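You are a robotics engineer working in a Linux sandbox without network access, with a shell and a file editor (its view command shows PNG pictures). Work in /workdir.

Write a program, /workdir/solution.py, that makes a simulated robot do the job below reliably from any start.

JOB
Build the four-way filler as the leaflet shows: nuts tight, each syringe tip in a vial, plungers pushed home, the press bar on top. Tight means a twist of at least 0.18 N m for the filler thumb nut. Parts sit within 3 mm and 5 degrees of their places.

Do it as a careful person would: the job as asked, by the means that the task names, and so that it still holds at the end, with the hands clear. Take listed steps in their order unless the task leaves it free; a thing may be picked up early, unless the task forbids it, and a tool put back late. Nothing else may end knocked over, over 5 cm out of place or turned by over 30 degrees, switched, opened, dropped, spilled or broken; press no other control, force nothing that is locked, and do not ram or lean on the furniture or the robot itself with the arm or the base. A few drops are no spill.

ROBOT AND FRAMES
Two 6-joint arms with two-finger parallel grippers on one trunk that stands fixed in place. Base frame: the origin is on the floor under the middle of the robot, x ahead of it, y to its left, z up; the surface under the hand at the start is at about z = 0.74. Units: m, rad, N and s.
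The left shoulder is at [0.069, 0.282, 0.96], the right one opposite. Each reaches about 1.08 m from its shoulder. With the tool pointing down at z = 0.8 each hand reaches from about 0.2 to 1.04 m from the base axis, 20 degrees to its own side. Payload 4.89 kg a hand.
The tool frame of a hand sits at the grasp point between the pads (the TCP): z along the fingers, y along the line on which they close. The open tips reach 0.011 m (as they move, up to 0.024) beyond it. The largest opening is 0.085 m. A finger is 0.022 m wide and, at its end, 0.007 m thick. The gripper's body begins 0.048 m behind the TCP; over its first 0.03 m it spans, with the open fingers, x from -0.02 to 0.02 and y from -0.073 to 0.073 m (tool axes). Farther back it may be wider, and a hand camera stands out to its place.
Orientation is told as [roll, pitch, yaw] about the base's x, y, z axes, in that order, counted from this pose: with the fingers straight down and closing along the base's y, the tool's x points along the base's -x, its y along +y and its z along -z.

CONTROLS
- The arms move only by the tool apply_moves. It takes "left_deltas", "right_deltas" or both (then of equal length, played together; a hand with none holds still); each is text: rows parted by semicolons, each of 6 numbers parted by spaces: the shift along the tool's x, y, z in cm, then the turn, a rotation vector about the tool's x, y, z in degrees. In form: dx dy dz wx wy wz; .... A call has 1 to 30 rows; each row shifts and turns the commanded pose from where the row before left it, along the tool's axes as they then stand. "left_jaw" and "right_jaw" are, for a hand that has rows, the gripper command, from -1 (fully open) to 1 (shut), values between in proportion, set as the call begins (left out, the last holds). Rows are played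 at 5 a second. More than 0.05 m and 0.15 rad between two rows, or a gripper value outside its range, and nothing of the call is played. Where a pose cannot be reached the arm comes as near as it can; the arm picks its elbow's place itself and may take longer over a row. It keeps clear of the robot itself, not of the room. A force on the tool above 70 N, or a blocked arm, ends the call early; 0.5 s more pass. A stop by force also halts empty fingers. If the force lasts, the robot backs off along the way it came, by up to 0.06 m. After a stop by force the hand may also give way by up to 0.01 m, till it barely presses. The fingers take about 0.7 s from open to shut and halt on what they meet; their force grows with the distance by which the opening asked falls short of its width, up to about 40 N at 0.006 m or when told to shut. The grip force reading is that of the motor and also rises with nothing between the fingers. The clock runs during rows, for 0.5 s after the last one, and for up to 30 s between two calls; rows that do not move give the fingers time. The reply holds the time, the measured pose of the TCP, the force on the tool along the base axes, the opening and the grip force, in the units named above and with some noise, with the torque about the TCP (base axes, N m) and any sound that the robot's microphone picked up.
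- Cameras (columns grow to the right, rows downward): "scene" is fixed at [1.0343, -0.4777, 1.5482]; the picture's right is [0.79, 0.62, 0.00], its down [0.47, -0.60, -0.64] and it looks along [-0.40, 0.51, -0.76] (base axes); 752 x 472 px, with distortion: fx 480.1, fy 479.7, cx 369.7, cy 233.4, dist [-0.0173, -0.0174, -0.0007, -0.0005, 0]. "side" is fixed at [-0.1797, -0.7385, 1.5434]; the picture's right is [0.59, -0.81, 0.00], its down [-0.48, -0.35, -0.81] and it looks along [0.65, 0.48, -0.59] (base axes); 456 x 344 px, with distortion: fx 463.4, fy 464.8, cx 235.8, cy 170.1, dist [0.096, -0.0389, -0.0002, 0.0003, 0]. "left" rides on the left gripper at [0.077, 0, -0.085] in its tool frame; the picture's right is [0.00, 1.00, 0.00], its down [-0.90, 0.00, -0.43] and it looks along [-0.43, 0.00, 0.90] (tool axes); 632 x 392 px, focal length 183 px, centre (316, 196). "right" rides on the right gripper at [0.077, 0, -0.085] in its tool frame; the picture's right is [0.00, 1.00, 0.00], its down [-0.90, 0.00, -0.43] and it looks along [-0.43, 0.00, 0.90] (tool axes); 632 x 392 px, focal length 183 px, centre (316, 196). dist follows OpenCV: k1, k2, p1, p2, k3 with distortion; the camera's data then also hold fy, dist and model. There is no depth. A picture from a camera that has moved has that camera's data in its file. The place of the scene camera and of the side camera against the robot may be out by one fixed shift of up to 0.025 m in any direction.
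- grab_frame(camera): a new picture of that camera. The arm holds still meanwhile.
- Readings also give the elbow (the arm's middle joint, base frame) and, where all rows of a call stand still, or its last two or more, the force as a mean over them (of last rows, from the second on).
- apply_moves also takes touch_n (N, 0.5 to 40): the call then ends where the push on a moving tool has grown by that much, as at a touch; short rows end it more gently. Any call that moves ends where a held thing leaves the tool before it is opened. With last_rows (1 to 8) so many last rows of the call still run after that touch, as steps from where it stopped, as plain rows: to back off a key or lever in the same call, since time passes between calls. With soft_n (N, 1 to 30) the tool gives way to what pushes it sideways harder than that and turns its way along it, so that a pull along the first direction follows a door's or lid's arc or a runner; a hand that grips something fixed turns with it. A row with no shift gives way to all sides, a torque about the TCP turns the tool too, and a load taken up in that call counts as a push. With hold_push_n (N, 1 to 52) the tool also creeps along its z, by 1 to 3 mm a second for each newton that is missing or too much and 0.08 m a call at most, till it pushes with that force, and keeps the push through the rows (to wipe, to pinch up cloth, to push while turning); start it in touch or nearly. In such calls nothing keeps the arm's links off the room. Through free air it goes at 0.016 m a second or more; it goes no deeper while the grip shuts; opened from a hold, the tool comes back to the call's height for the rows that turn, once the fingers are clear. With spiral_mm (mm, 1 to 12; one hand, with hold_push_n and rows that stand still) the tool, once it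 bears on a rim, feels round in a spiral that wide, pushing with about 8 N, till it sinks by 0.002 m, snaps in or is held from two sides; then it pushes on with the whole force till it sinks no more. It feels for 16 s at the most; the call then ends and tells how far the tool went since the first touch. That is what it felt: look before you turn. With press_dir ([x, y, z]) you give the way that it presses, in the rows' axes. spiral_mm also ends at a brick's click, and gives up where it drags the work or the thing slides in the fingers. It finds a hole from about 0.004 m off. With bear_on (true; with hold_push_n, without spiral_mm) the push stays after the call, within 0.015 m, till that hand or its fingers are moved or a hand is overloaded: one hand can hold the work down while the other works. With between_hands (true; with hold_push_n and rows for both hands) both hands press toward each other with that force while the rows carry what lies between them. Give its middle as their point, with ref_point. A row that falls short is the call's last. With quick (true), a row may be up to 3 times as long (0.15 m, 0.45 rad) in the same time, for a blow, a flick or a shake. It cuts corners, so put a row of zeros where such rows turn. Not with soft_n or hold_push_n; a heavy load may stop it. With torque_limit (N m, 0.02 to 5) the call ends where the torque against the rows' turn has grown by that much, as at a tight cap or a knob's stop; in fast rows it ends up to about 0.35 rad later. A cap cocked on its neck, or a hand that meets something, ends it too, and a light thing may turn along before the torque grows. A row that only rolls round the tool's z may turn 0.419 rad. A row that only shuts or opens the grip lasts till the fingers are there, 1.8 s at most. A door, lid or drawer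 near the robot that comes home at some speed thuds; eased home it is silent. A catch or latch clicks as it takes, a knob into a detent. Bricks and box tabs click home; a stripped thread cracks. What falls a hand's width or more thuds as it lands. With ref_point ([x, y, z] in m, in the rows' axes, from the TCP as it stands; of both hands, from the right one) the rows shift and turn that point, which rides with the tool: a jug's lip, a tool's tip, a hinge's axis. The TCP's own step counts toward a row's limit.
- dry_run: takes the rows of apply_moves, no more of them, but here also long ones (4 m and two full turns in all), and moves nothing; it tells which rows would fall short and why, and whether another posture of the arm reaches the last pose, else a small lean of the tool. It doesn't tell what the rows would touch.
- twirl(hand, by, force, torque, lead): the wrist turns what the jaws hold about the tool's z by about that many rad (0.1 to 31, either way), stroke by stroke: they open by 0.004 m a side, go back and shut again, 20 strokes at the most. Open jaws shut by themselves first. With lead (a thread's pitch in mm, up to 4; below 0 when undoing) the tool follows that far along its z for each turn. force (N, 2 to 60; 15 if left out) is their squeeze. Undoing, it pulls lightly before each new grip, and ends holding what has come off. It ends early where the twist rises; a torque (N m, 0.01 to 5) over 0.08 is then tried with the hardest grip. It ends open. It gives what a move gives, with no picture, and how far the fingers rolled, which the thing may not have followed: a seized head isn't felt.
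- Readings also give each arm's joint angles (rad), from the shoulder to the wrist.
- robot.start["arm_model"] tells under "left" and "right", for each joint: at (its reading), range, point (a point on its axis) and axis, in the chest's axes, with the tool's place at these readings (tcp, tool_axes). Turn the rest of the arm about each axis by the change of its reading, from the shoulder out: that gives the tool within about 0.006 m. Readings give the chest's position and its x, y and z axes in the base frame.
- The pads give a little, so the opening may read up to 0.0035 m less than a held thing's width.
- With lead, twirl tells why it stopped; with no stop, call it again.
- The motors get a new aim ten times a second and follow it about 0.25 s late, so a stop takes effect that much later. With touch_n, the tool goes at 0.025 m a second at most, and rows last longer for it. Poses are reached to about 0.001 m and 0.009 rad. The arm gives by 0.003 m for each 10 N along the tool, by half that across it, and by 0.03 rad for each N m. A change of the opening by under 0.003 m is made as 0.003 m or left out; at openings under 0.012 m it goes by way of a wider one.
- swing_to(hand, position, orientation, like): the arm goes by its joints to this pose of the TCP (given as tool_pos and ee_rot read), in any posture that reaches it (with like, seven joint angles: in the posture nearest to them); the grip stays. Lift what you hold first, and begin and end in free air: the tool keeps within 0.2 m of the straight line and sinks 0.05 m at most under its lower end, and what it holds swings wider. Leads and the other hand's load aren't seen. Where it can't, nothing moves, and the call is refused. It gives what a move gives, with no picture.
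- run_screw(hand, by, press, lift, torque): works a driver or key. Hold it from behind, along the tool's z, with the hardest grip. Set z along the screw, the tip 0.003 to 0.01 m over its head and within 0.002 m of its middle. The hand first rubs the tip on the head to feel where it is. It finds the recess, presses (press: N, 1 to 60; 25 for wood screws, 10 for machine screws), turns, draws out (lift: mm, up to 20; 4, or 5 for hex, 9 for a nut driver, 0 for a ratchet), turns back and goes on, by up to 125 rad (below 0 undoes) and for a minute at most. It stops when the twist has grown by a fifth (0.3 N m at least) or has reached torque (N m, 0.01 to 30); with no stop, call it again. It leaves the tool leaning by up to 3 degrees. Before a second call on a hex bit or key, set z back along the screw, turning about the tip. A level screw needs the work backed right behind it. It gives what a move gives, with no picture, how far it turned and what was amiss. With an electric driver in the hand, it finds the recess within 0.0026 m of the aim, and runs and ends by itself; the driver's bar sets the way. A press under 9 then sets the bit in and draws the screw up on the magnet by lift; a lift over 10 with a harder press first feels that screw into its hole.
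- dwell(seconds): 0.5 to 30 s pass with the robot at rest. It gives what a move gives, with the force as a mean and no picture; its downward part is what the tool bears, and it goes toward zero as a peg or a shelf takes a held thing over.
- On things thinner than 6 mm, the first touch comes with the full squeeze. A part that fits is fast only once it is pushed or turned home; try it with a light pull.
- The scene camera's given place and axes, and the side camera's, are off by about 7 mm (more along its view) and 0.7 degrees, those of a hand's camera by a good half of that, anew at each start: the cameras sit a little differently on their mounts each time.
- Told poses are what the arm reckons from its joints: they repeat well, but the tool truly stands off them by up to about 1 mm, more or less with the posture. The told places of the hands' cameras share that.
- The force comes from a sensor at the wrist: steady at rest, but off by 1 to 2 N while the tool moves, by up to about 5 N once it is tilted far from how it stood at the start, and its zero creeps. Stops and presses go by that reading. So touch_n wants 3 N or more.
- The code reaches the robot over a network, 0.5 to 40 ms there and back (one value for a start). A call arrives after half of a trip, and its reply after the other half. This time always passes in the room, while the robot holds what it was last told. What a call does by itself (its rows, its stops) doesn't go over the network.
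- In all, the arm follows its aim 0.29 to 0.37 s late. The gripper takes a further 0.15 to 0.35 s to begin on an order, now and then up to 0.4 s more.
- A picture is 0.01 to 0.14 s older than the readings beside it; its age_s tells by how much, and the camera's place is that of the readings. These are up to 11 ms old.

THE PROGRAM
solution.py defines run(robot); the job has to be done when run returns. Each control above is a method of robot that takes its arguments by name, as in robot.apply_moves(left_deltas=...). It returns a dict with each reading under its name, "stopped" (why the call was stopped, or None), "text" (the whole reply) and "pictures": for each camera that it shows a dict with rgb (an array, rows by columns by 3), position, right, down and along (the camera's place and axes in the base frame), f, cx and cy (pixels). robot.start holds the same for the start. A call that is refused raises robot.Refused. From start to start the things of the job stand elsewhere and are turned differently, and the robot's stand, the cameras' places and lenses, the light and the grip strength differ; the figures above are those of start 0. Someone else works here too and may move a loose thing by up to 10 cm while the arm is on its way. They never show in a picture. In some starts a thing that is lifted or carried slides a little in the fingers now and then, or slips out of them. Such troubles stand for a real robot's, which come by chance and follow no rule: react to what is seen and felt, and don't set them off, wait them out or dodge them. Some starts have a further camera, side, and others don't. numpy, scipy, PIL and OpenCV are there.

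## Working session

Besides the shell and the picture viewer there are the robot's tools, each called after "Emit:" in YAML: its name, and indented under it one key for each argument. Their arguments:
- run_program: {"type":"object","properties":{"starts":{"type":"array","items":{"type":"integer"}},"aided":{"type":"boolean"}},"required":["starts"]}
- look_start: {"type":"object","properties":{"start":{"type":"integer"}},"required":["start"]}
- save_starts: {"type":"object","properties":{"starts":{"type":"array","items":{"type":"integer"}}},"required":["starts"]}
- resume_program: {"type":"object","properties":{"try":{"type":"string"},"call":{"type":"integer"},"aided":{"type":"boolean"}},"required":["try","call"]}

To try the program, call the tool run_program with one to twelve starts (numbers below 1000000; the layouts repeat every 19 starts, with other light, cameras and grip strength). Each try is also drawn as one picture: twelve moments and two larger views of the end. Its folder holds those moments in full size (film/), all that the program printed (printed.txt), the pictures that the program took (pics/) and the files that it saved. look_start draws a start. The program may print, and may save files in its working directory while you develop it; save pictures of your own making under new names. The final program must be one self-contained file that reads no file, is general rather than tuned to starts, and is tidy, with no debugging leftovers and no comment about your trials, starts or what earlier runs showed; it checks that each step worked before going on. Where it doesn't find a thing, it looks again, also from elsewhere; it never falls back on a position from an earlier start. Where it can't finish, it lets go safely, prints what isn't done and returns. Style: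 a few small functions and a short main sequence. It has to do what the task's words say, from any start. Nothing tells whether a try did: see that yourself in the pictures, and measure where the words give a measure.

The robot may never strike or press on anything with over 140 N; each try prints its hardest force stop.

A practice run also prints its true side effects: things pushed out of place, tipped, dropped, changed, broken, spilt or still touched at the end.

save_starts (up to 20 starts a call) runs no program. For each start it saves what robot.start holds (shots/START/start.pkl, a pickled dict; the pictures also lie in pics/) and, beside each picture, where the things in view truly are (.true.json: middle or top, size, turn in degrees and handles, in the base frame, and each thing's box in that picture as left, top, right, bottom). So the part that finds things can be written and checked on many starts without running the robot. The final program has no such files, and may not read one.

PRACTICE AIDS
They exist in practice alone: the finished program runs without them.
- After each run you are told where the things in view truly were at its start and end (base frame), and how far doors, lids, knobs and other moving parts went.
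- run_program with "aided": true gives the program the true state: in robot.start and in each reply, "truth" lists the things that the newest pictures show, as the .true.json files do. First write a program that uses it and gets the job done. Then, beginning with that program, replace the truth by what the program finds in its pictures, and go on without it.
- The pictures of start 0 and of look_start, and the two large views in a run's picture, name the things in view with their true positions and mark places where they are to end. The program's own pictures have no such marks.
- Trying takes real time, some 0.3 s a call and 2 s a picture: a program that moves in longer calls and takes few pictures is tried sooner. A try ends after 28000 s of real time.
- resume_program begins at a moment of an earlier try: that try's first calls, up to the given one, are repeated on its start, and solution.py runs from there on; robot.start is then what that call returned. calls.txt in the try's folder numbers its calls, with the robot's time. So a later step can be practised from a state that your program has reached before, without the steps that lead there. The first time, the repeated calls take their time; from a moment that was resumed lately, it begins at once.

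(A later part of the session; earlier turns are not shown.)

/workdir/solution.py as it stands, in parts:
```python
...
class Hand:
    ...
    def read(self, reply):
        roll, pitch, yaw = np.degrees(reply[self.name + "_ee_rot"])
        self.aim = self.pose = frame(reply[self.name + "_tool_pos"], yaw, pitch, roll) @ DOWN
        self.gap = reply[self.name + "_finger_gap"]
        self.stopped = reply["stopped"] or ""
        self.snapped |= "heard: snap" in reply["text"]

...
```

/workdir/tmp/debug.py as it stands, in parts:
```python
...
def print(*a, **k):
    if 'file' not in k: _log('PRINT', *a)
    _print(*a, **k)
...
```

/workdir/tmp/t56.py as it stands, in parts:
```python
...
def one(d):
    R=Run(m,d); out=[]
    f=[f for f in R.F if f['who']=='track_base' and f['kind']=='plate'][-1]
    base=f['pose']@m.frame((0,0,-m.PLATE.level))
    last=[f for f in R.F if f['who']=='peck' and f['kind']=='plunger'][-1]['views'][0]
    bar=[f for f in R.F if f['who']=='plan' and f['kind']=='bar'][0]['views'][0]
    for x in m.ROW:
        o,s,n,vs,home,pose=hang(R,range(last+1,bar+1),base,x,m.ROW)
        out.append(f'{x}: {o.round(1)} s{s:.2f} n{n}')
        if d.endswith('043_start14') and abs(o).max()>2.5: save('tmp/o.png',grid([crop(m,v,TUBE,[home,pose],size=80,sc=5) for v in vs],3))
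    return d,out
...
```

Emit:
run_program:
  starts: [76,77,78,79,80,81,82,83,84,85]

```text
start 76: the program ran to its end; ended at 1549 s after 485 calls; force stops 0; side effects: none; picture: runs/045_start76/film.png
truly, at the start (base frame, m): filler base middle [0.732, -0.034, 0.751], turned -92.0 degrees; filler upright middle [0.821, -0.266, 0.824], turned -102.0 degrees; filler upright middle [0.808, -0.328, 0.824], turned -102.0 degrees; syringe plate middle [0.603, -0.317, 0.76], turned -117.0 degrees; glass vial middle [0.65, 0.05, 0.773], turned 19.0 degrees; syringe barrel middle [0.764, 0.396, 0.789], turned -93.0 degrees; glass vial middle [0.58, 0.094, 0.773], turned -97.0 degrees; syringe barrel middle [0.762, 0.348, 0.789], turned -93.0 degrees; glass vial middle [0.912, 0.291, 0.773], turned -24.0 degrees; syringe barrel middle [0.759, 0.3, 0.789], turned -93.0 degrees; glass vial middle [0.954, 0.222, 0.773], turned 180.0 degrees; syringe barrel middle [0.756, 0.252, 0.789], turned -93.0 degrees; press bar middle [0.502, -0.324, 0.764], turned 42.0 degrees; filler thumb nut middle [0.503, 0.037, 0.748], turned 176.0 degrees; filler thumb nut middle [0.609, -0.016, 0.748], turned 121.0 degrees; filler plunger middle [0.661, 0.317, 0.791], turned -95.0 degrees
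truly, at the end (base frame, m): filler base middle [0.732, -0.034, 0.751], turned -92.0 degrees; filler upright middle [0.728, -0.139, 0.824], turned -93.0 degrees; filler upright middle [0.736, 0.07, 0.824], turned -93.0 degrees; syringe plate middle [0.731, -0.034, 0.885], turned -92.0 degrees; glass vial middle [0.729, -0.095, 0.779], turned -153.0 degrees; syringe barrel middle [0.734, 0.026, 0.848], turned -92.0 degrees; glass vial middle [0.731, -0.055, 0.779], turned 66.0 degrees; syringe barrel middle [0.732, -0.014, 0.848], turned -93.0 degrees; glass vial middle [0.733, 0.026, 0.779], turned -60.0 degrees; syringe barrel middle [0.73, -0.053, 0.848], turned -93.0 degrees; glass vial middle [0.732, -0.015, 0.779], turned -170.0 degrees; syringe barrel middle [0.729, -0.094, 0.848], turned -94.0 degrees; press bar middle [0.731, -0.033, 0.909], turned 88.0 degrees; filler thumb nut middle [0.736, 0.07, 0.897], turned 167.0 degrees; filler thumb nut middle [0.728, -0.139, 0.897], turned -125.0 degrees; filler plunger middle [0.734, 0.026, 0.86], turned -139.0 degrees

start 77: the program ran to its end; ended at 1743 s after 556 calls; force stops 0; side effects: none; picture: runs/045_start77/film.png
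truly, at the start (base frame, m): filler base middle [0.859, -0.097, 0.751], turned 92.0 degrees; filler upright middle [0.88, -0.338, 0.824], turned -90.0 degrees; filler upright middle [0.88, -0.402, 0.824], turned -90.0 degrees; syringe plate middle [0.768, -0.41, 0.76], turned -90.0 degrees; glass vial middle [0.917, 0.313, 0.773], turned 113.0 degrees; syringe barrel middle [0.88, 0.262, 0.789], turned -90.0 degrees; glass vial middle [0.949, 0.127, 0.773], turned -73.0 degrees; syringe barrel middle [0.88, 0.214, 0.789], turned -90.0 degrees; glass vial middle [0.649, -0.062, 0.773], turned 86.0 degrees; syringe barrel middle [0.88, 0.166, 0.789], turned -90.0 degrees; glass vial middle [0.879, 0.065, 0.773], turned -67.0 degrees; syringe barrel middle [0.88, 0.118, 0.789], turned -90.0 degrees; press bar middle [0.641, -0.453, 0.749], turned 84.0 degrees; filler thumb nut middle [0.716, 0.018, 0.748], turned -23.0 degrees; filler thumb nut middle [0.657, 0.018, 0.748], turned 52.0 degrees; filler plunger middle [0.78, 0.262, 0.791], turned -90.0 degrees
truly, at the end (base frame, m): filler base middle [0.845, -0.092, 0.751], turned 100.0 degrees; filler upright middle [0.864, -0.195, 0.824], turned -80.0 degrees; filler upright middle [0.825, 0.011, 0.824], turned -80.0 degrees; syringe plate middle [0.845, -0.091, 0.885], turned 101.0 degrees; glass vial middle [0.834, -0.032, 0.779], turned 180.0 degrees; syringe barrel middle [0.833, -0.032, 0.848], turned -78.0 degrees; glass vial middle [0.841, -0.072, 0.779], turned -108.0 degrees; syringe barrel middle [0.841, -0.072, 0.848], turned -77.0 degrees; glass vial middle [0.848, -0.111, 0.779], turned -101.0 degrees; syringe barrel middle [0.848, -0.111, 0.848], turned -78.0 degrees; glass vial middle [0.856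, -0.15, 0.779], turned -31.0 degrees; syringe barrel middle [0.856, -0.151, 0.848], turned -80.0 degrees; press bar middle [0.844, -0.091, 0.909], turned -80.0 degrees; filler thumb nut middle [0.864, -0.195, 0.897], turned -124.0 degrees; filler thumb nut middle [0.825, 0.011, 0.897], turned 104.0 degrees; filler plunger middle [0.833, -0.032, 0.86], turned -175.0 degrees
Setback: the upright slipped out of the fingers

start 78: the program ran to its end; ended at 1729 s after 536 calls; force stops 0; side effects: none; picture: runs/045_start78/film.png
truly, at the start (base frame, m): filler base middle [0.733, -0.059, 0.751], turned 84.0 degrees; filler upright middle [0.816, -0.354, 0.824], turned -109.0 degrees; filler upright middle [0.795, -0.415, 0.824], turned -109.0 degrees; syringe plate middle [0.658, -0.422, 0.76], turned -84.0 degrees; glass vial middle [0.634, -0.056, 0.773], turned 143.0 degrees; syringe barrel middle [0.83, 0.285, 0.789], turned -92.0 degrees; glass vial middle [0.726, 0.272, 0.773], turned -52.0 degrees; syringe barrel middle [0.829, 0.237, 0.789], turned -92.0 degrees; glass vial middle [0.731, 0.313, 0.773], turned 6.0 degrees; syringe barrel middle [0.828, 0.189, 0.789], turned -92.0 degrees; glass vial middle [0.51, -0.033, 0.773], turned -28.0 degrees; syringe barrel middle [0.826, 0.141, 0.789], turned -92.0 degrees; press bar middle [0.528, -0.422, 0.755], turned 98.0 degrees; filler thumb nut middle [0.485, -0.249, 0.748], turned 43.0 degrees; filler thumb nut middle [0.716, -0.241, 0.748], turned -103.0 degrees; filler plunger middle [0.64, 0.279, 0.791], turned -88.0 degrees
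truly, at the end (base frame, m): filler base middle [0.733, -0.059, 0.751], turned 84.0 degrees; filler upright middle [0.722, -0.163, 0.824], turned -96.0 degrees; filler upright middle [0.744, 0.045, 0.824], turned -97.0 degrees; syringe plate middle [0.732, -0.058, 0.885], turned -96.0 degrees; glass vial middle [0.727, -0.119, 0.779], turned -178.0 degrees; syringe barrel middle [0.739, 0.002, 0.848], turned -96.0 degrees; glass vial middle [0.735, -0.04, 0.779], turned -52.0 degrees; syringe barrel middle [0.735, -0.038, 0.848], turned 85.0 degrees; glass vial middle [0.74, 0.0, 0.779], turned 67.0 degrees; syringe barrel middle [0.73, -0.078, 0.848], turned -96.0 degrees; glass vial middle [0.731, -0.079, 0.779], turned -155.0 degrees; syringe barrel middle [0.727, -0.118, 0.848], turned -97.0 degrees; press bar middle [0.732, -0.058, 0.909], turned 84.0 degrees; filler thumb nut middle [0.744, 0.045, 0.897], turned 164.0 degrees; filler thumb nut middle [0.722, -0.163, 0.897], turned 29.0 degrees; filler plunger middle [0.739, 0.002, 0.86], turned 87.0 degrees

start 79: the program ran to its end; ended at 1651 s after 529 calls; force stops 0; side effects: none; picture: runs/045_start79/film.png
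truly, at the start (base frame, m): filler base middle [0.658, -0.118, 0.751], turned 85.0 degrees; filler upright middle [0.705, -0.39, 0.824], turned -93.0 degrees; filler upright middle [0.702, -0.454, 0.824], turned -93.0 degrees; syringe plate middle [0.594, -0.422, 0.76], turned -100.0 degrees; glass vial middle [0.516, 0.319, 0.773], turned 101.0 degrees; syringe barrel middle [0.706, 0.28, 0.789], turned -84.0 degrees; glass vial middle [0.559, 0.059, 0.773], turned -147.0 degrees; syringe barrel middle [0.711, 0.232, 0.789], turned -84.0 degrees; glass vial middle [0.757, 0.072, 0.773], turned 96.0 degrees; syringe barrel middle [0.716, 0.184, 0.789], turned -84.0 degrees; glass vial middle [0.476, -0.061, 0.773], turned -55.0 degrees; syringe barrel middle [0.722, 0.136, 0.789], turned -84.0 degrees; press bar middle [0.447, -0.433, 0.749], turned -117.0 degrees; filler thumb nut middle [0.538, 0.0, 0.748], turned 73.0 degrees; filler thumb nut middle [0.482, -0.283, 0.748], turned 167.0 degrees; filler plunger middle [0.634, 0.307, 0.791], turned -95.0 degrees
truly, at the end (base frame, m): filler base middle [0.658, -0.118, 0.751], turned 85.0 degrees; filler upright middle [0.649, -0.223, 0.824], turned -95.0 degrees; filler upright middle [0.667, -0.014, 0.824], turned -96.0 degrees; syringe plate middle [0.658, -0.118, 0.885], turned -95.0 degrees; glass vial middle [0.663, -0.059, 0.779], turned 66.0 degrees; syringe barrel middle [0.662, -0.057, 0.848], turned -95.0 degrees; glass vial middle [0.656, -0.138, 0.779], turned -83.0 degrees; syringe barrel middle [0.659, -0.097, 0.848], turned -95.0 degrees; glass vial middle [0.659, -0.098, 0.779], turned -45.0 degrees; syringe barrel middle [0.656, -0.137, 0.848], turned 84.0 degrees; glass vial middle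 [0.653, -0.178, 0.779], turned -120.0 degrees; syringe barrel middle [0.652, -0.178, 0.848], turned -94.0 degrees; press bar middle [0.658, -0.118, 0.909], turned -94.0 degrees; filler thumb nut middle [0.667, -0.014, 0.897], turned 131.0 degrees; filler thumb nut middle [0.649, -0.223, 0.897], turned 3.0 degrees; filler plunger middle [0.662, -0.057, 0.86], turned 172.0 degrees

start 80: the program ran to its end; ended at 1643 s after 534 calls; force stops 0; side effects: none; picture: runs/045_start80/film.png
truly, at the start (base frame, m): filler base middle [0.712, -0.019, 0.751], turned 10.0 degrees; filler upright middle [0.856, -0.328, 0.824], turned -77.0 degrees; filler upright middle [0.87, -0.391, 0.824], turned -77.0 degrees; syringe plate middle [0.693, -0.413, 0.76], turned -85.0 degrees; glass vial middle [0.546, 0.153, 0.773], turned 29.0 degrees; syringe barrel middle [0.821, 0.286, 0.789], turned -94.0 degrees; glass vial middle [0.892, 0.112, 0.773], turned -126.0 degrees; syringe barrel middle [0.817, 0.238, 0.789], turned -94.0 degrees; glass vial middle [0.727, 0.319, 0.773], turned -103.0 degrees; syringe barrel middle [0.814, 0.19, 0.789], turned -94.0 degrees; glass vial middle [0.911, 0.002, 0.773], turned 174.0 degrees; syringe barrel middle [0.81, 0.142, 0.789], turned -94.0 degrees; press bar middle [0.558, -0.448, 0.758], turned -112.0 degrees; filler thumb nut middle [0.559, -0.16, 0.748], turned -34.0 degrees; filler thumb nut middle [0.9, -0.133, 0.748], turned 54.0 degrees; filler plunger middle [0.695, 0.246, 0.791], turned -80.0 degrees
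truly, at the end (base frame, m): filler base middle [0.713, -0.019, 0.751], turned 10.0 degrees; filler upright middle [0.609, -0.038, 0.824], turned 10.0 degrees; filler upright middle [0.816, 0.0, 0.824], turned 9.0 degrees; syringe plate middle [0.712, -0.019, 0.885], turned -169.0 degrees; glass vial middle [0.653, -0.03, 0.779], turned 133.0 degrees; syringe barrel middle [0.771, -0.008, 0.848], turned -169.0 degrees; glass vial middle [0.733, -0.015, 0.779], turned -34.0 degrees; syringe barrel middle [0.732, -0.014, 0.848], turned -170.0 degrees; glass vial middle [0.771, -0.009, 0.779], turned -8.0 degrees; syringe barrel middle [0.693, -0.023, 0.848], turned 11.0 degrees; glass vial middle [0.693, -0.022, 0.779], turned 79.0 degrees; syringe barrel middle [0.653, -0.03, 0.848], turned 11.0 degrees; press bar middle [0.712, -0.02, 0.909], turned 11.0 degrees; filler thumb nut middle [0.609, -0.038, 0.897], turned 4.0 degrees; filler thumb nut middle [0.816, 0.0, 0.897], turned -32.0 degrees; filler plunger middle [0.771, -0.008, 0.86], turned -81.0 degrees

start 81: the program ran to its end; ended at 1955 s after 639 calls; force stops 0; side effects: none; picture: runs/045_start81/film.png
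truly, at the start (base frame, m): filler base middle [0.819, -0.082, 0.751], turned -24.0 degrees; filler upright middle [0.933, -0.322, 0.824], turned -83.0 degrees; filler upright middle [0.94, -0.386, 0.824], turned -83.0 degrees; syringe plate middle [0.802, -0.46, 0.76], turned -81.0 degrees; glass vial middle [0.673, 0.098, 0.773], turned 117.0 degrees; syringe barrel middle [0.911, 0.256, 0.789], turned -74.0 degrees; glass vial middle [0.823, 0.263, 0.773], turned 110.0 degrees; syringe barrel middle [0.925, 0.21, 0.789], turned -74.0 degrees; glass vial middle [0.664, 0.043, 0.773], turned 130.0 degrees; syringe barrel middle [0.938, 0.164, 0.789], turned -74.0 degrees; glass vial middle [1.04, 0.121, 0.773], turned -140.0 degrees; syringe barrel middle [0.951, 0.118, 0.789], turned -74.0 degrees; press bar middle [0.677, -0.551, 0.752], turned -106.0 degrees; filler thumb nut middle [0.83, -0.214, 0.748], turned 168.0 degrees; filler thumb nut middle [1.024, -0.394, 0.748], turned -164.0 degrees; filler plunger middle [0.823, 0.205, 0.791], turned -86.0 degrees
truly, at the end (base frame, m): filler base middle [0.789, -0.074, 0.751], turned -26.0 degrees; filler upright middle [0.695, -0.028, 0.824], turned 154.0 degrees; filler upright middle [0.883, -0.119, 0.824], turned 153.0 degrees; syringe plate middle [0.789, -0.073, 0.885], turned 154.0 degrees; glass vial middle [0.771, -0.065, 0.779], turned 88.0 degrees; syringe barrel middle [0.843, -0.1, 0.848], turned -26.0 degrees; glass vial middle [0.842, -0.1, 0.779], turned -171.0 degrees; syringe barrel middle [0.806, -0.082, 0.848], turned -27.0 degrees; glass vial middle [0.734, -0.047, 0.779], turned -75.0 degrees; syringe barrel middle [0.771, -0.065, 0.848], turned -27.0 degrees; glass vial middle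 [0.807, -0.082, 0.779], turned 136.0 degrees; syringe barrel middle [0.735, -0.048, 0.848], turned -26.0 degrees; press bar middle [0.789, -0.074, 0.909], turned -26.0 degrees; filler thumb nut middle [0.695, -0.028, 0.897], turned -104.0 degrees; filler thumb nut middle [0.883, -0.119, 0.897], turned 154.0 degrees; filler plunger middle [0.843, -0.1, 0.86], turned -15.0 degrees
Setback: the nut is not where it was

start 82: the program ran to its end; ended at 1564 s after 493 calls; force stops 0; side effects: none; picture: runs/045_start82/film.png
truly, at the start (base frame, m): filler base middle [0.831, -0.002, 0.751], turned -147.0 degrees; filler upright middle [0.899, -0.289, 0.824], turned -92.0 degrees; filler upright middle [0.898, -0.353, 0.824], turned -92.0 degrees; syringe plate middle [0.775, -0.268, 0.76], turned -90.0 degrees; glass vial middle [0.652, 0.083, 0.773], turned 156.0 degrees; syringe barrel middle [0.901, 0.341, 0.789], turned -92.0 degrees; glass vial middle [0.574, 0.047, 0.773], turned -81.0 degrees; syringe barrel middle [0.899, 0.293, 0.789], turned -92.0 degrees; glass vial middle [0.846, 0.313, 0.773], turned 48.0 degrees; syringe barrel middle [0.898, 0.245, 0.789], turned -92.0 degrees; glass vial middle [0.837, 0.427, 0.773], turned 119.0 degrees; syringe barrel middle [0.897, 0.197, 0.789], turned -92.0 degrees; press bar middle [0.625, -0.291, 0.749], turned 103.0 degrees; filler thumb nut middle [0.611, -0.147, 0.748], turned -99.0 degrees; filler thumb nut middle [0.653, 0.023, 0.748], turned 20.0 degrees; filler plunger middle [0.777, 0.299, 0.791], turned -103.0 degrees
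truly, at the end (base frame, m): filler base middle [0.809, 0.02, 0.751], turned -129.0 degrees; filler upright middle [0.743, -0.062, 0.824], turned 51.0 degrees; filler upright middle [0.875, 0.101, 0.824], turned 51.0 degrees; syringe plate middle [0.809, 0.02, 0.885], turned -129.0 degrees; glass vial middle [0.771, -0.027, 0.779], turned -5.0 degrees; syringe barrel middle [0.847, 0.067, 0.848], turned -128.0 degrees; glass vial middle [0.796, 0.004, 0.779], turned -2.0 degrees; syringe barrel middle [0.821, 0.035, 0.848], turned -129.0 degrees; glass vial middle [0.821, 0.035, 0.779], turned -81.0 degrees; syringe barrel middle [0.797, 0.004, 0.848], turned -128.0 degrees; glass vial middle [0.846, 0.067, 0.779], turned -17.0 degrees; syringe barrel middle [0.772, -0.027, 0.848], turned -129.0 degrees; press bar middle [0.809, 0.02, 0.909], turned 51.0 degrees; filler thumb nut middle [0.875, 0.101, 0.897], turned -69.0 degrees; filler thumb nut middle [0.743, -0.062, 0.897], turned -60.0 degrees; filler plunger middle [0.847, 0.067, 0.86], turned 90.0 degrees

start 83: the program ran to its end; ended at 1570 s after 475 calls; force stops 0; side effects: none; picture: runs/045_start83/film.png
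truly, at the start (base frame, m): filler base middle [0.764, -0.061, 0.751], turned -86.0 degrees; filler upright middle [0.805, -0.311, 0.824], turned -86.0 degrees; filler upright middle [0.809, -0.375, 0.824], turned -86.0 degrees; syringe plate middle [0.675, -0.361, 0.76], turned -70.0 degrees; glass vial middle [0.895, 0.357, 0.773], turned -166.0 degrees; syringe barrel middle [0.756, 0.337, 0.789], turned -76.0 degrees; glass vial middle [0.603, 0.016, 0.773], turned 72.0 degrees; syringe barrel middle [0.768, 0.29, 0.789], turned -76.0 degrees; glass vial middle [0.775, 0.138, 0.773], turned -50.0 degrees; syringe barrel middle [0.779, 0.244, 0.789], turned -76.0 degrees; glass vial middle [0.617, 0.083, 0.773], turned 14.0 degrees; syringe barrel middle [0.791, 0.197, 0.789], turned -76.0 degrees; press bar middle [0.588, -0.359, 0.765], turned -85.0 degrees; filler thumb nut middle [0.495, -0.178, 0.748], turned 120.0 degrees; filler thumb nut middle [0.849, -0.229, 0.748], turned 127.0 degrees; filler plunger middle [0.683, 0.347, 0.791], turned -91.0 degrees
truly, at the end (base frame, m): filler base middle [0.764, -0.061, 0.751], turned -86.0 degrees; filler upright middle [0.772, -0.166, 0.824], turned -86.0 degrees; filler upright middle [0.756, 0.043, 0.824], turned -87.0 degrees; syringe plate middle [0.763, -0.061, 0.885], turned 95.0 degrees; glass vial middle [0.759, -0.002, 0.779], turned 106.0 degrees; syringe barrel middle [0.759, -0.002, 0.848], turned -86.0 degrees; glass vial middle [0.768, -0.121, 0.779], turned -60.0 degrees; syringe barrel middle [0.762, -0.042, 0.848], turned -85.0 degrees; glass vial middle [0.765, -0.081, 0.779], turned -80.0 degrees; syringe barrel middle [0.765, -0.081, 0.848], turned -83.0 degrees; glass vial middle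 [0.762, -0.041, 0.779], turned -85.0 degrees; syringe barrel middle [0.769, -0.12, 0.848], turned 95.0 degrees; press bar middle [0.764, -0.061, 0.909], turned 95.0 degrees; filler thumb nut middle [0.756, 0.043, 0.897], turned -12.0 degrees; filler thumb nut middle [0.772, -0.166, 0.897], turned -4.0 degrees; filler plunger middle [0.759, -0.002, 0.86], turned 29.0 degrees

start 84: the program ran to its end; ended at 2179 s after 683 calls; force stops 0; side effects: none; picture: runs/045_start84/film.png
truly, at the start (base frame, m): filler base middle [0.912, -0.033, 0.751], turned -90.0 degrees; filler upright middle [0.873, -0.247, 0.824], turned -97.0 degrees; filler upright middle [0.865, -0.31, 0.824], turned -97.0 degrees; syringe plate middle [0.776, -0.349, 0.76], turned -88.0 degrees; glass vial middle [0.625, -0.015, 0.773], turned -3.0 degrees; syringe barrel middle [0.904, 0.348, 0.789], turned -80.0 degrees; glass vial middle [0.6, 0.051, 0.773], turned -48.0 degrees; syringe barrel middle [0.912, 0.301, 0.789], turned -80.0 degrees; glass vial middle [0.703, 0.395, 0.773], turned -58.0 degrees; syringe barrel middle [0.921, 0.254, 0.789], turned -80.0 degrees; glass vial middle [0.788, 0.385, 0.773], turned 154.0 degrees; syringe barrel middle [0.929, 0.206, 0.789], turned -80.0 degrees; press bar middle [0.648, -0.32, 0.755], turned 78.0 degrees; filler thumb nut middle [0.66, -0.004, 0.753], turned 121.0 degrees; filler thumb nut middle [0.61, -0.191, 0.748], turned -174.0 degrees; filler plunger middle [0.772, 0.287, 0.791], turned -83.0 degrees
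truly, at the end (base frame, m): filler base middle [0.868, -0.043, 0.751], turned -80.0 degrees; filler upright middle [0.849, 0.06, 0.824], turned -80.0 degrees; filler upright middle [0.888, -0.146, 0.824], turned -80.0 degrees; syringe plate middle [0.869, -0.043, 0.885], turned 100.0 degrees; glass vial middle [0.858, 0.015, 0.779], turned 160.0 degrees; syringe barrel middle [0.881, -0.102, 0.848], turned -78.0 degrees; glass vial middle [0.865, -0.023, 0.779], turned -57.0 degrees; syringe barrel middle [0.873, -0.064, 0.848], turned -81.0 degrees; glass vial middle [0.879, -0.103, 0.779], turned -105.0 degrees; syringe barrel middle [0.866, -0.023, 0.848], turned -79.0 degrees; glass vial middle [0.872, -0.063, 0.779], turned -106.0 degrees; syringe barrel middle [0.858, 0.015, 0.848], turned -80.0 degrees; press bar middle [0.869, -0.044, 0.909], turned 101.0 degrees; filler thumb nut middle [0.849, 0.06, 0.897], turned 155.0 degrees; filler thumb nut middle [0.888, -0.146, 0.897], turned 91.0 degrees; filler plunger middle [0.881, -0.102, 0.86], turned -60.0 degrees
Setback: the nut slipped out of the fingers

start 85: the program ran to its end; ended at 1688 s after 527 calls; force stops 0; side effects: none; picture: runs/045_start85/film.png
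truly, at the start (base frame, m): filler base middle [0.689, -0.025, 0.751], turned -67.0 degrees; filler upright middle [0.756, -0.273, 0.824], turned -117.0 degrees; filler upright middle [0.727, -0.33, 0.824], turned -117.0 degrees; syringe plate middle [0.62, -0.318, 0.76], turned -92.0 degrees; glass vial middle [0.543, 0.106, 0.773], turned 63.0 degrees; syringe barrel middle [0.751, 0.393, 0.789], turned -101.0 degrees; glass vial middle [0.564, 0.438, 0.773], turned 15.0 degrees; syringe barrel middle [0.743, 0.346, 0.789], turned -101.0 degrees; glass vial middle [0.874, 0.288, 0.773], turned -75.0 degrees; syringe barrel middle [0.734, 0.299, 0.789], turned -101.0 degrees; glass vial middle [0.534, 0.045, 0.773], turned -80.0 degrees; syringe barrel middle [0.725, 0.251, 0.789], turned -101.0 degrees; press bar middle [0.465, -0.282, 0.749], turned 101.0 degrees; filler thumb nut middle [0.54, -0.168, 0.748], turned 90.0 degrees; filler thumb nut middle [0.536, -0.34, 0.755], turned 15.0 degrees; filler plunger middle [0.647, 0.372, 0.791], turned -85.0 degrees
truly, at the end (base frame, m): filler base middle [0.689, -0.025, 0.751], turned -67.0 degrees; filler upright middle [0.731, -0.12, 0.824], turned -67.0 degrees; filler upright middle [0.647, 0.071, 0.824], turned -67.0 degrees; syringe plate middle [0.688, -0.025, 0.885], turned 114.0 degrees; glass vial middle [0.696, -0.043, 0.779], turned -67.0 degrees; syringe barrel middle [0.665, 0.031, 0.848], turned -67.0 degrees; glass vial middle [0.665, 0.03, 0.779], turned 8.0 degrees; syringe barrel middle [0.68, -0.006, 0.848], turned 114.0 degrees; glass vial middle [0.681, -0.006, 0.779], turned -17.0 degrees; syringe barrel middle [0.697, -0.042, 0.848], turned 114.0 degrees; glass vial middle [0.713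, -0.079, 0.779], turned -54.0 degrees; syringe barrel middle [0.713, -0.08, 0.848], turned 114.0 degrees; press bar middle [0.689, -0.025, 0.909], turned 114.0 degrees; filler thumb nut middle [0.731, -0.12, 0.897], turned -1.0 degrees; filler thumb nut middle [0.647, 0.071, 0.897], turned -15.0 degrees; filler plunger middle [0.665, 0.031, 0.86], turned -165.0 degrees
```

```bash
cd /workdir
python3 - <<'P'
import cv2,glob,numpy as np,json
ims=[]
for s in range(76,86):
    f=sorted(glob.glob(f'runs/045_start{s}/pics/*.png'),key=lambda f:int(f.split('/')[-1].split('_')[0]))[-1]
    a=cv2.imread(f)[40:340,166:466]
    b=cv2.imread(sorted(glob.glob(f'runs/045_start{s}/film/*.png'))[-1]); b=cv2.resize(b,(300,int(300*b.shape[0]/b.shape[1])),interpolation=cv2.INTER_AREA)
    b=np.vstack([b,np.zeros((230,300,3),np.uint8)])[:190]
    im=np.vstack([a,b]); cv2.putText(im,str(s),(5,20),0,.7,(0,255,255),2); ims.append(im)
cv2.imwrite('tmp/o.png',np.vstack([np.hstack(ims[:5]),np.hstack(ims[5:])]))
P
for s in 76 81 84; do echo $s; grep -A1 twirl runs/045_start$s/calls.txt | tr '\n' ';'; echo; done
```

```text
76
210 610.9 s twirl;211 675.3 s twirl;212 701.6 s twirl;213 702.5 s apply_moves;--;236 832.5 s twirl;237 895.5 s twirl;238 920.3 s twirl;239 921.2 s apply_moves;
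81
310 891.2 s twirl;311 955.2 s twirl;312 990.5 s twirl;313 991.4 s apply_moves;--;350 1159.3 s twirl;351 1223.8 s twirl;352 1260.5 s twirl;353 1261.4 s apply_moves;
84
401 1190.3 s twirl;402 1255.7 s twirl;403 1293.0 s twirl;404 1294.0 s apply_moves;--;427 1424.1 s twirl;428 1488.8 s twirl;429 1525.9 s twirl;430 1526.9 s apply_moves;
```

View /workdir/tmp/o.png

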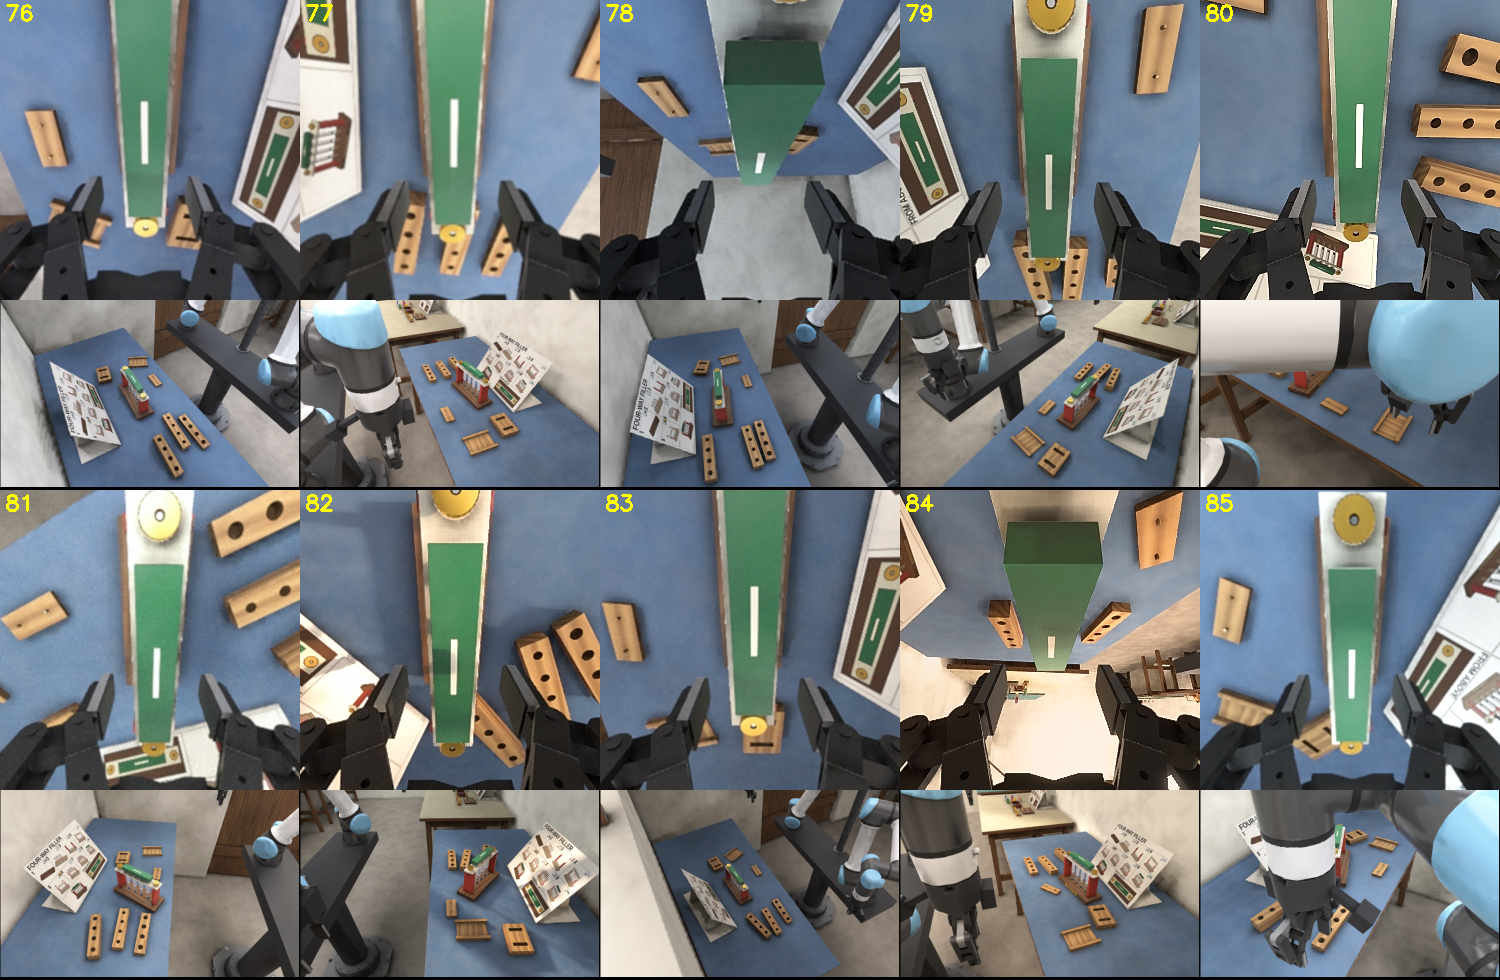

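```bash
cd /workdir && md5sum solution.py tmp/solution_045.py && wc -l solution.py && ls runs | tail -12 && grep -n -i "twirl" runs/045_start76/calls.txt | cut -c1-260
```

```text
8c080a22e6af0c8271d09adbff31e3bd  solution.py
8c080a22e6af0c8271d09adbff31e3bd  tmp/solution_045.py
1491 solution.py
044_start62
044_start8
045_start76
045_start77
045_start78
045_start79
045_start80
045_start81
045_start82
045_start83
045_start84
045_start85
210:210 610.9 s twirl
211:211 675.3 s twirl
212:212 701.6 s twirl
236:236 832.5 s twirl
237:237 895.5 s twirl
238:238 920.3 s twirl
```

```bash
cd /workdir && grep -n "twirl" solution.py | head; for s in 81 84; do grep -n -i "twirl" runs/045_start$s/calls.txt | cut -c1-220; done
```

```text
1340:        hand.call(hand.robot.twirl, hand=hand.name, by=31, force=15, torque=0.25, lead=1.0)
310:310 891.2 s twirl
311:311 955.2 s twirl
312:312 990.5 s twirl
350:350 1159.3 s twirl
351:351 1223.8 s twirl
352:352 1260.5 s twirl
401:401 1190.3 s twirl
402:402 1255.7 s twirl
403:403 1293.0 s twirl
427:427 1424.1 s twirl
428:428 1488.8 s twirl
429:429 1525.9 s twirl
```

```bash
cd /workdir && sed -n 1295,1375p solution.py; sed -n 205,216p runs/045_start76/calls.txt | cut -c1-200; grep -n -i "twist\|nut" runs/045_start76/printed.txt | cut -c1-300 | head -20
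```

```text
                spot = next(free_spots(bench.relief(), bench.top, kind, held[:2, 3]))
                set_down(bench, hand, shifted(held, *spot - held[:2, 3], -hover(kind, held)))
        with suppress(Setback):
            if hand.load:
                release(bench, hand)
            bench.rise(hand)


def press(hand, plunger):
    """Pushes a plunger home with the shut fingertips."""
    top = plunger.pose[:3, 3] + (0, 0, PLUNGER.points[:, 2].max())
    tip = np.array([np.clip(-0.07 * hand.aim[2, 0], -0.011, 0.011), 0, fingertip(0)])
    tool = shifted(hand.aim, *(top - carry(hand.aim, tip[None])[0]))
    hand.snapped = False
    hand.move(shifted(hand.aim, z=tool[2, 3] + 0.02 - hand.aim[2, 3]))
    hand.set_jaws(0)
    hand.move(shifted(tool, z=0.02))
    proud = hand.lower(shifted(tool, z=-0.006), 4, slow=0.011) - 0.006
    for force in (20, 35, 50):
        if proud < -0.003 or hand.snapped:
            break
        hand.play([hand.aim] * 8, hold_push_n=force, press_dir=list(-hand.aim[2, :3]))
        proud = hand.pose[2, 3] - tool[2, 3]
    hand.move(shifted(hand.pose, z=0.02))
    hand.aim = hand.pose
    if not -0.003 < proud < 0.002:
        raise Setback("the plunger is not home")


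def feel_over(hand, barrel):
    """Shuts the fingers just over a barrel's flange, where they catch it if its tip stands on the vial's rim."""
    opening, top = hand.opening, carry(barrel.pose, BARREL.points)[:, 2].max()
    hand.move(shifted(hand.aim, z=max(top + 0.0025 - carry(hand.aim, gripper(0)[0])[:, 2].min(), 0)))
    hand.set_jaws(0)
    if hand.gap > 0.01:
        hand.load, hand.hold, barrel.seat = barrel, inv(hand.pose) @ shifted(barrel.pose, z=0.007), None
        raise Setback("the barrel's tip did not go into the vial")
    hand.set_jaws(opening)


def tighten(bench, hand, nut):
    """Runs a nut that sits on its stud down the thread till it is tight."""
    hand.set_jaws(0.036)
    hand.move(shifted(hand.aim, *(nut.pose[:2, 3] - hand.aim[:2, 3])))
    for _ in range(6):
        hand.call(hand.robot.twirl, hand=hand.name, by=31, force=15, torque=0.25, lead=1.0)
        hand.opening = hand.gap
        if "twist" in hand.stopped:
            nut.pose, nut.seat = shifted(nut.pose, z=-0.006), shifted(nut.seat, z=-0.006)
            return bench.rise(hand)
    raise Setback("the nut did not get tight")


def drag_base(bench):
    """Draws the base nearer where the arms could not turn the nuts on it."""
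    for _ in range(6):
        if shortfall(bench.base.pose) < 0.003 or any(thing.kind is UPRIGHT for thing in bench.mounted):
            return
        grip = plan_drag(bench.relief(bench.base, *bench.mounted), bench.top, bench.hands, bench.base.pose)
        if grip is None:
            return
        hand = grip.hand
        pick(bench, bench.base, grip, leeway=0.005)
        try:
            hand.move(shifted(hand.aim, z=0.0005))
            hand.move(grip.goal @ inv(hand.hold), step=0.008)
            hand.play([hand.aim] * 4, soft_n=1)
        finally:
            if hand.load:
                release(bench, hand, ())
        bench.shift_base(bench.base.pose)
        bench.rise(hand)
        views = bench.look_around(bench.base.middle, 3, [hand])
        pose = max(search(views, BASE, -1), key=lambda one: one[0])[1]
        bench.shift_base(pose @ frame(yaw=180 * (pose[:3, 0] @ bench.base.pose[:3, 0] < 0)))


def nudge(bench, part):
    """Draws a fallen part away from what hems it in; returns whether that could be done."""
    found = plan_nudge(bench.relief(part), bench.top, bench.hands, part)
    if found:
205 537.0 s apply_moves
206 539.5 s apply_moves
207 541.2 s apply_moves
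208 542.7 s apply_moves
209 543.5 s apply_moves
210 610.9 s twirl
211 675.3 s twirl
212 701.6 s twirl
213 702.5 s apply_moves
214 707.9 s apply_moves
215 707.9 s grab_frame
216 714.7 s apply_moves
```

```bash
cd /workdir && cat > tmp/measure_twist.py <<'EOF'
import numpy as np


def run(robot):
    s = robot.start
    hand = min(("left", "right"), key=lambda h: s[h + "_tool_pos"][2])
    print("hand", hand, "pos", s[hand + "_tool_pos"], "gap", s[hand + "_finger_gap"])
    print(s.get("text", "")[:900])
    still = "0 0 0 0 0 0; 0 0 0 0 0 0; 0 0 0 0 0 0; 0 0 0 0 0 0"
    r = robot.apply_moves(**{hand + "_deltas": still})
    zero = np.array(r[hand + "_moment"])
    r = robot.apply_moves(**{hand + "_deltas": still + ";" + still, hand + "_jaw": 1})
    print("gripped: gap", r[hand + "_finger_gap"], "moment", np.round(np.array(r[hand + "_moment"]) - zero, 3))
    turned = 0
    for step in [-0.25] * 16 + [-1] * 12 + [-4] * 8:
        r = robot.apply_moves(**{hand + "_deltas": f"0 0 0 0 0 {step}; 0 0 0 0 0 0; 0 0 0 0 0 0"})
        turned += step
        print(f"{turned:7.2f} deg  Mz {r[hand + '_moment'][2] - zero[2]:7.3f}  yaw {r[hand + '_ee_rot'][2]:.4f}  gap {r[hand + '_finger_gap']:.4f}")
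    robot.apply_moves(**{hand + "_deltas": still, hand + "_jaw": 0})
EOF
cp tmp/measure_twist.py solution.py
```

```text
(no output)
```

Emit:
resume_program:
  try: "045_start76"
  call: 212

```text
start 76: the program ran to its end; ended at 753 s after 39 calls; force stops 0; side effects: none; picture: runs/046_start76/film.png
truly, at the start (base frame, m): filler base middle [0.732, -0.034, 0.751], turned -92.0 degrees; filler upright middle [0.821, -0.266, 0.824], turned -102.0 degrees; filler upright middle [0.808, -0.328, 0.824], turned -102.0 degrees; syringe plate middle [0.603, -0.317, 0.76], turned -117.0 degrees; glass vial middle [0.65, 0.05, 0.773], turned 19.0 degrees; syringe barrel middle [0.764, 0.396, 0.789], turned -93.0 degrees; glass vial middle [0.58, 0.094, 0.773], turned -97.0 degrees; syringe barrel middle [0.762, 0.348, 0.789], turned -93.0 degrees; glass vial middle [0.912, 0.291, 0.773], turned -24.0 degrees; syringe barrel middle [0.759, 0.3, 0.789], turned -93.0 degrees; glass vial middle [0.954, 0.222, 0.773], turned 180.0 degrees; syringe barrel middle [0.756, 0.252, 0.789], turned -93.0 degrees; press bar middle [0.502, -0.324, 0.764], turned 42.0 degrees; filler thumb nut middle [0.503, 0.037, 0.748], turned 176.0 degrees; filler thumb nut middle [0.609, -0.016, 0.748], turned 121.0 degrees; filler plunger middle [0.661, 0.317, 0.791], turned -95.0 degrees
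truly, at the end (base frame, m): filler base middle [0.732, -0.034, 0.751], turned -92.0 degrees; filler upright middle [0.728, -0.139, 0.824], turned -92.0 degrees; filler upright middle [0.736, 0.071, 0.824], turned -92.0 degrees; syringe plate middle [0.731, -0.034, 0.885], turned -92.0 degrees; glass vial middle [0.729, -0.095, 0.779], turned -153.0 degrees; syringe barrel middle [0.764, 0.396, 0.789], turned -93.0 degrees; glass vial middle [0.73, -0.055, 0.779], turned 66.0 degrees; syringe barrel middle [0.762, 0.348, 0.789], turned -93.0 degrees; glass vial middle [0.733, 0.026, 0.779], turned -60.0 degrees; syringe barrel middle [0.759, 0.3, 0.789], turned -93.0 degrees; glass vial middle [0.732, -0.015, 0.779], turned -170.0 degrees; syringe barrel middle [0.756, 0.252, 0.789], turned -93.0 degrees; press bar middle [0.502, -0.324, 0.764], turned 42.0 degrees; filler thumb nut middle [0.503, 0.037, 0.748], turned 176.0 degrees; filler thumb nut middle [0.728, -0.139, 0.897], turned -79.0 degrees; filler plunger middle [0.661, 0.317, 0.791], turned -95.0 degrees
eft_finger_gap: 0.0485
left_grasp_force: 0.0
left_joint angles: [-0.738, -0.361, 0.0, 2.021, 1.656, 1.574, -0.742]
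left_elbow: [-0.0461, 0.3141, 1.3579]
right_tool_pos: [0.7279, -0.1397, 0.9152]
right_ee_rot: [-0.003, 0.002, -1.387]
right_ft_force: [-0.1, -1.4, -0.3]
right_mean force: [-0.29, -1.59, -0.14]
right_moment: [0.2, 0.0, -0.02]
right_finger_gap: 0.0379
right_grasp_force: 0.1
right_joint angles: [0.211, 0.627, 0.0, 1.328, 1.951, 1.569, 1.599]
right_elbow: [0.3021, -0.3611, 1.3041]
chest position: [-0.0, 0.0, 0.9602]
chest axes: [[1.0, 0.0, 0.0], [0.0, 1.0, 0.0], [0.0, 0.0, 1.0]]
fingers rolled: 2.251
strokes: 3
stopped: the twist at the wrist rose to the torque asked for
gripped: gap 0.0252 moment [-0.01 -0.03  0.  ]
  -0.25 deg  Mz   0.000  yaw -1.3870  gap 0.0252
  -0.50 deg  Mz  -0.080  yaw -1.3830  gap 0.0252
  -0.75 deg  Mz  -0.110  yaw -1.3750  gap 0.0252
  -1.00 deg  Mz  -0.080  yaw -1.3750  gap 0.0252
  -1.25 deg  Mz  -0.090  yaw -1.3700  gap 0.0252
  -1.50 deg  Mz  -0.070  yaw -1.3680  gap 0.0252
  -1.75 deg  Mz  -0.100  yaw -1.3630  gap 0.0252
  -2.00 deg  Mz  -0.100  yaw -1.3580  gap 0.0252
  -2.25 deg  Mz  -0.220  yaw -1.3560  gap 0.0252
  -2.50 deg  Mz  -0.110  yaw -1.3490  gap 0.0252
  -2.75 deg  Mz  -0.090  yaw -1.3470  gap 0.0252
  -3.00 deg  Mz  -0.130  yaw -1.3420  gap 0.0252
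  -3.25 deg  Mz  -0.210  yaw -1.3400  gap 0.0252
  -3.50 deg  Mz  -0.130  yaw -1.3350  gap 0.0252
  -3.75 deg  Mz  -0.100  yaw -1.3300  gap 0.0252
  -4.00 deg  Mz  -0.120  yaw -1.3250  gap 0.0252
  -5.00 deg  Mz  -0.260  yaw -1.3090  gap 0.0252
  -6.00 deg  Mz  -0.220  yaw -1.2880  gap 0.0252
  -7.00 deg  Mz  -0.280  yaw -1.2740  gap 0.0252
  -8.00 deg  Mz  -0.240  yaw -1.2570  gap 0.0252
  -9.00 deg  Mz  -0.210  yaw -1.2390  gap 0.0252
 -10.00 deg  Mz  -0.190  yaw -1.2180  gap 0.0252
 -11.00 deg  Mz  -0.240  yaw -1.2080  gap 0.0252
 -12.00 deg  Mz  -0.170  yaw -1.1830  gap 0.0252
 -13.00 deg  Mz  -0.190  yaw -1.1690  gap 0.0252
 -14.00 deg  Mz  -0.190  yaw -1.1470  gap 0.0252
 -15.00 deg  Mz  -0.160  yaw -1.1350  gap 0.0252
 -16.00 deg  Mz  -0.160  yaw -1.1120  gap 0.0252
 -20.00 deg  Mz  -0.110  yaw -1.0420  gap 0.0252
 -24.00 deg  Mz  -0.050  yaw -0.9720  gap 0.0252
 -28.00 deg  Mz  -0.040  yaw -0.9010  gap 0.0252
 -32.00 deg  Mz  -0.030  yaw -0.8360  gap 0.0252
 -36.00 deg  Mz  -0.020  yaw -0.7610  gap 0.0252
 -40.00 deg  Mz   0.000  yaw -0.6940  gap 0.0252
 -44.00 deg  Mz   0.000  yaw -0.6230  gap 0.0252
 -48.00 deg  Mz   0.000  yaw -0.5530  gap 0.0252
```

```bash
cd /workdir && python3 - <<'EOF'
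s = open('tmp/measure_twist.py').read()
s = s.replace('[-0.25] * 16 + [-1] * 12 + [-4] * 8', '[1] * 8 + [-1] * 24 + [-4] * 8').replace('    print(s.get("text", "")[:900])\n', '')
open('solution.py', 'w').write(s)
EOF
```

```text
(no output)
```

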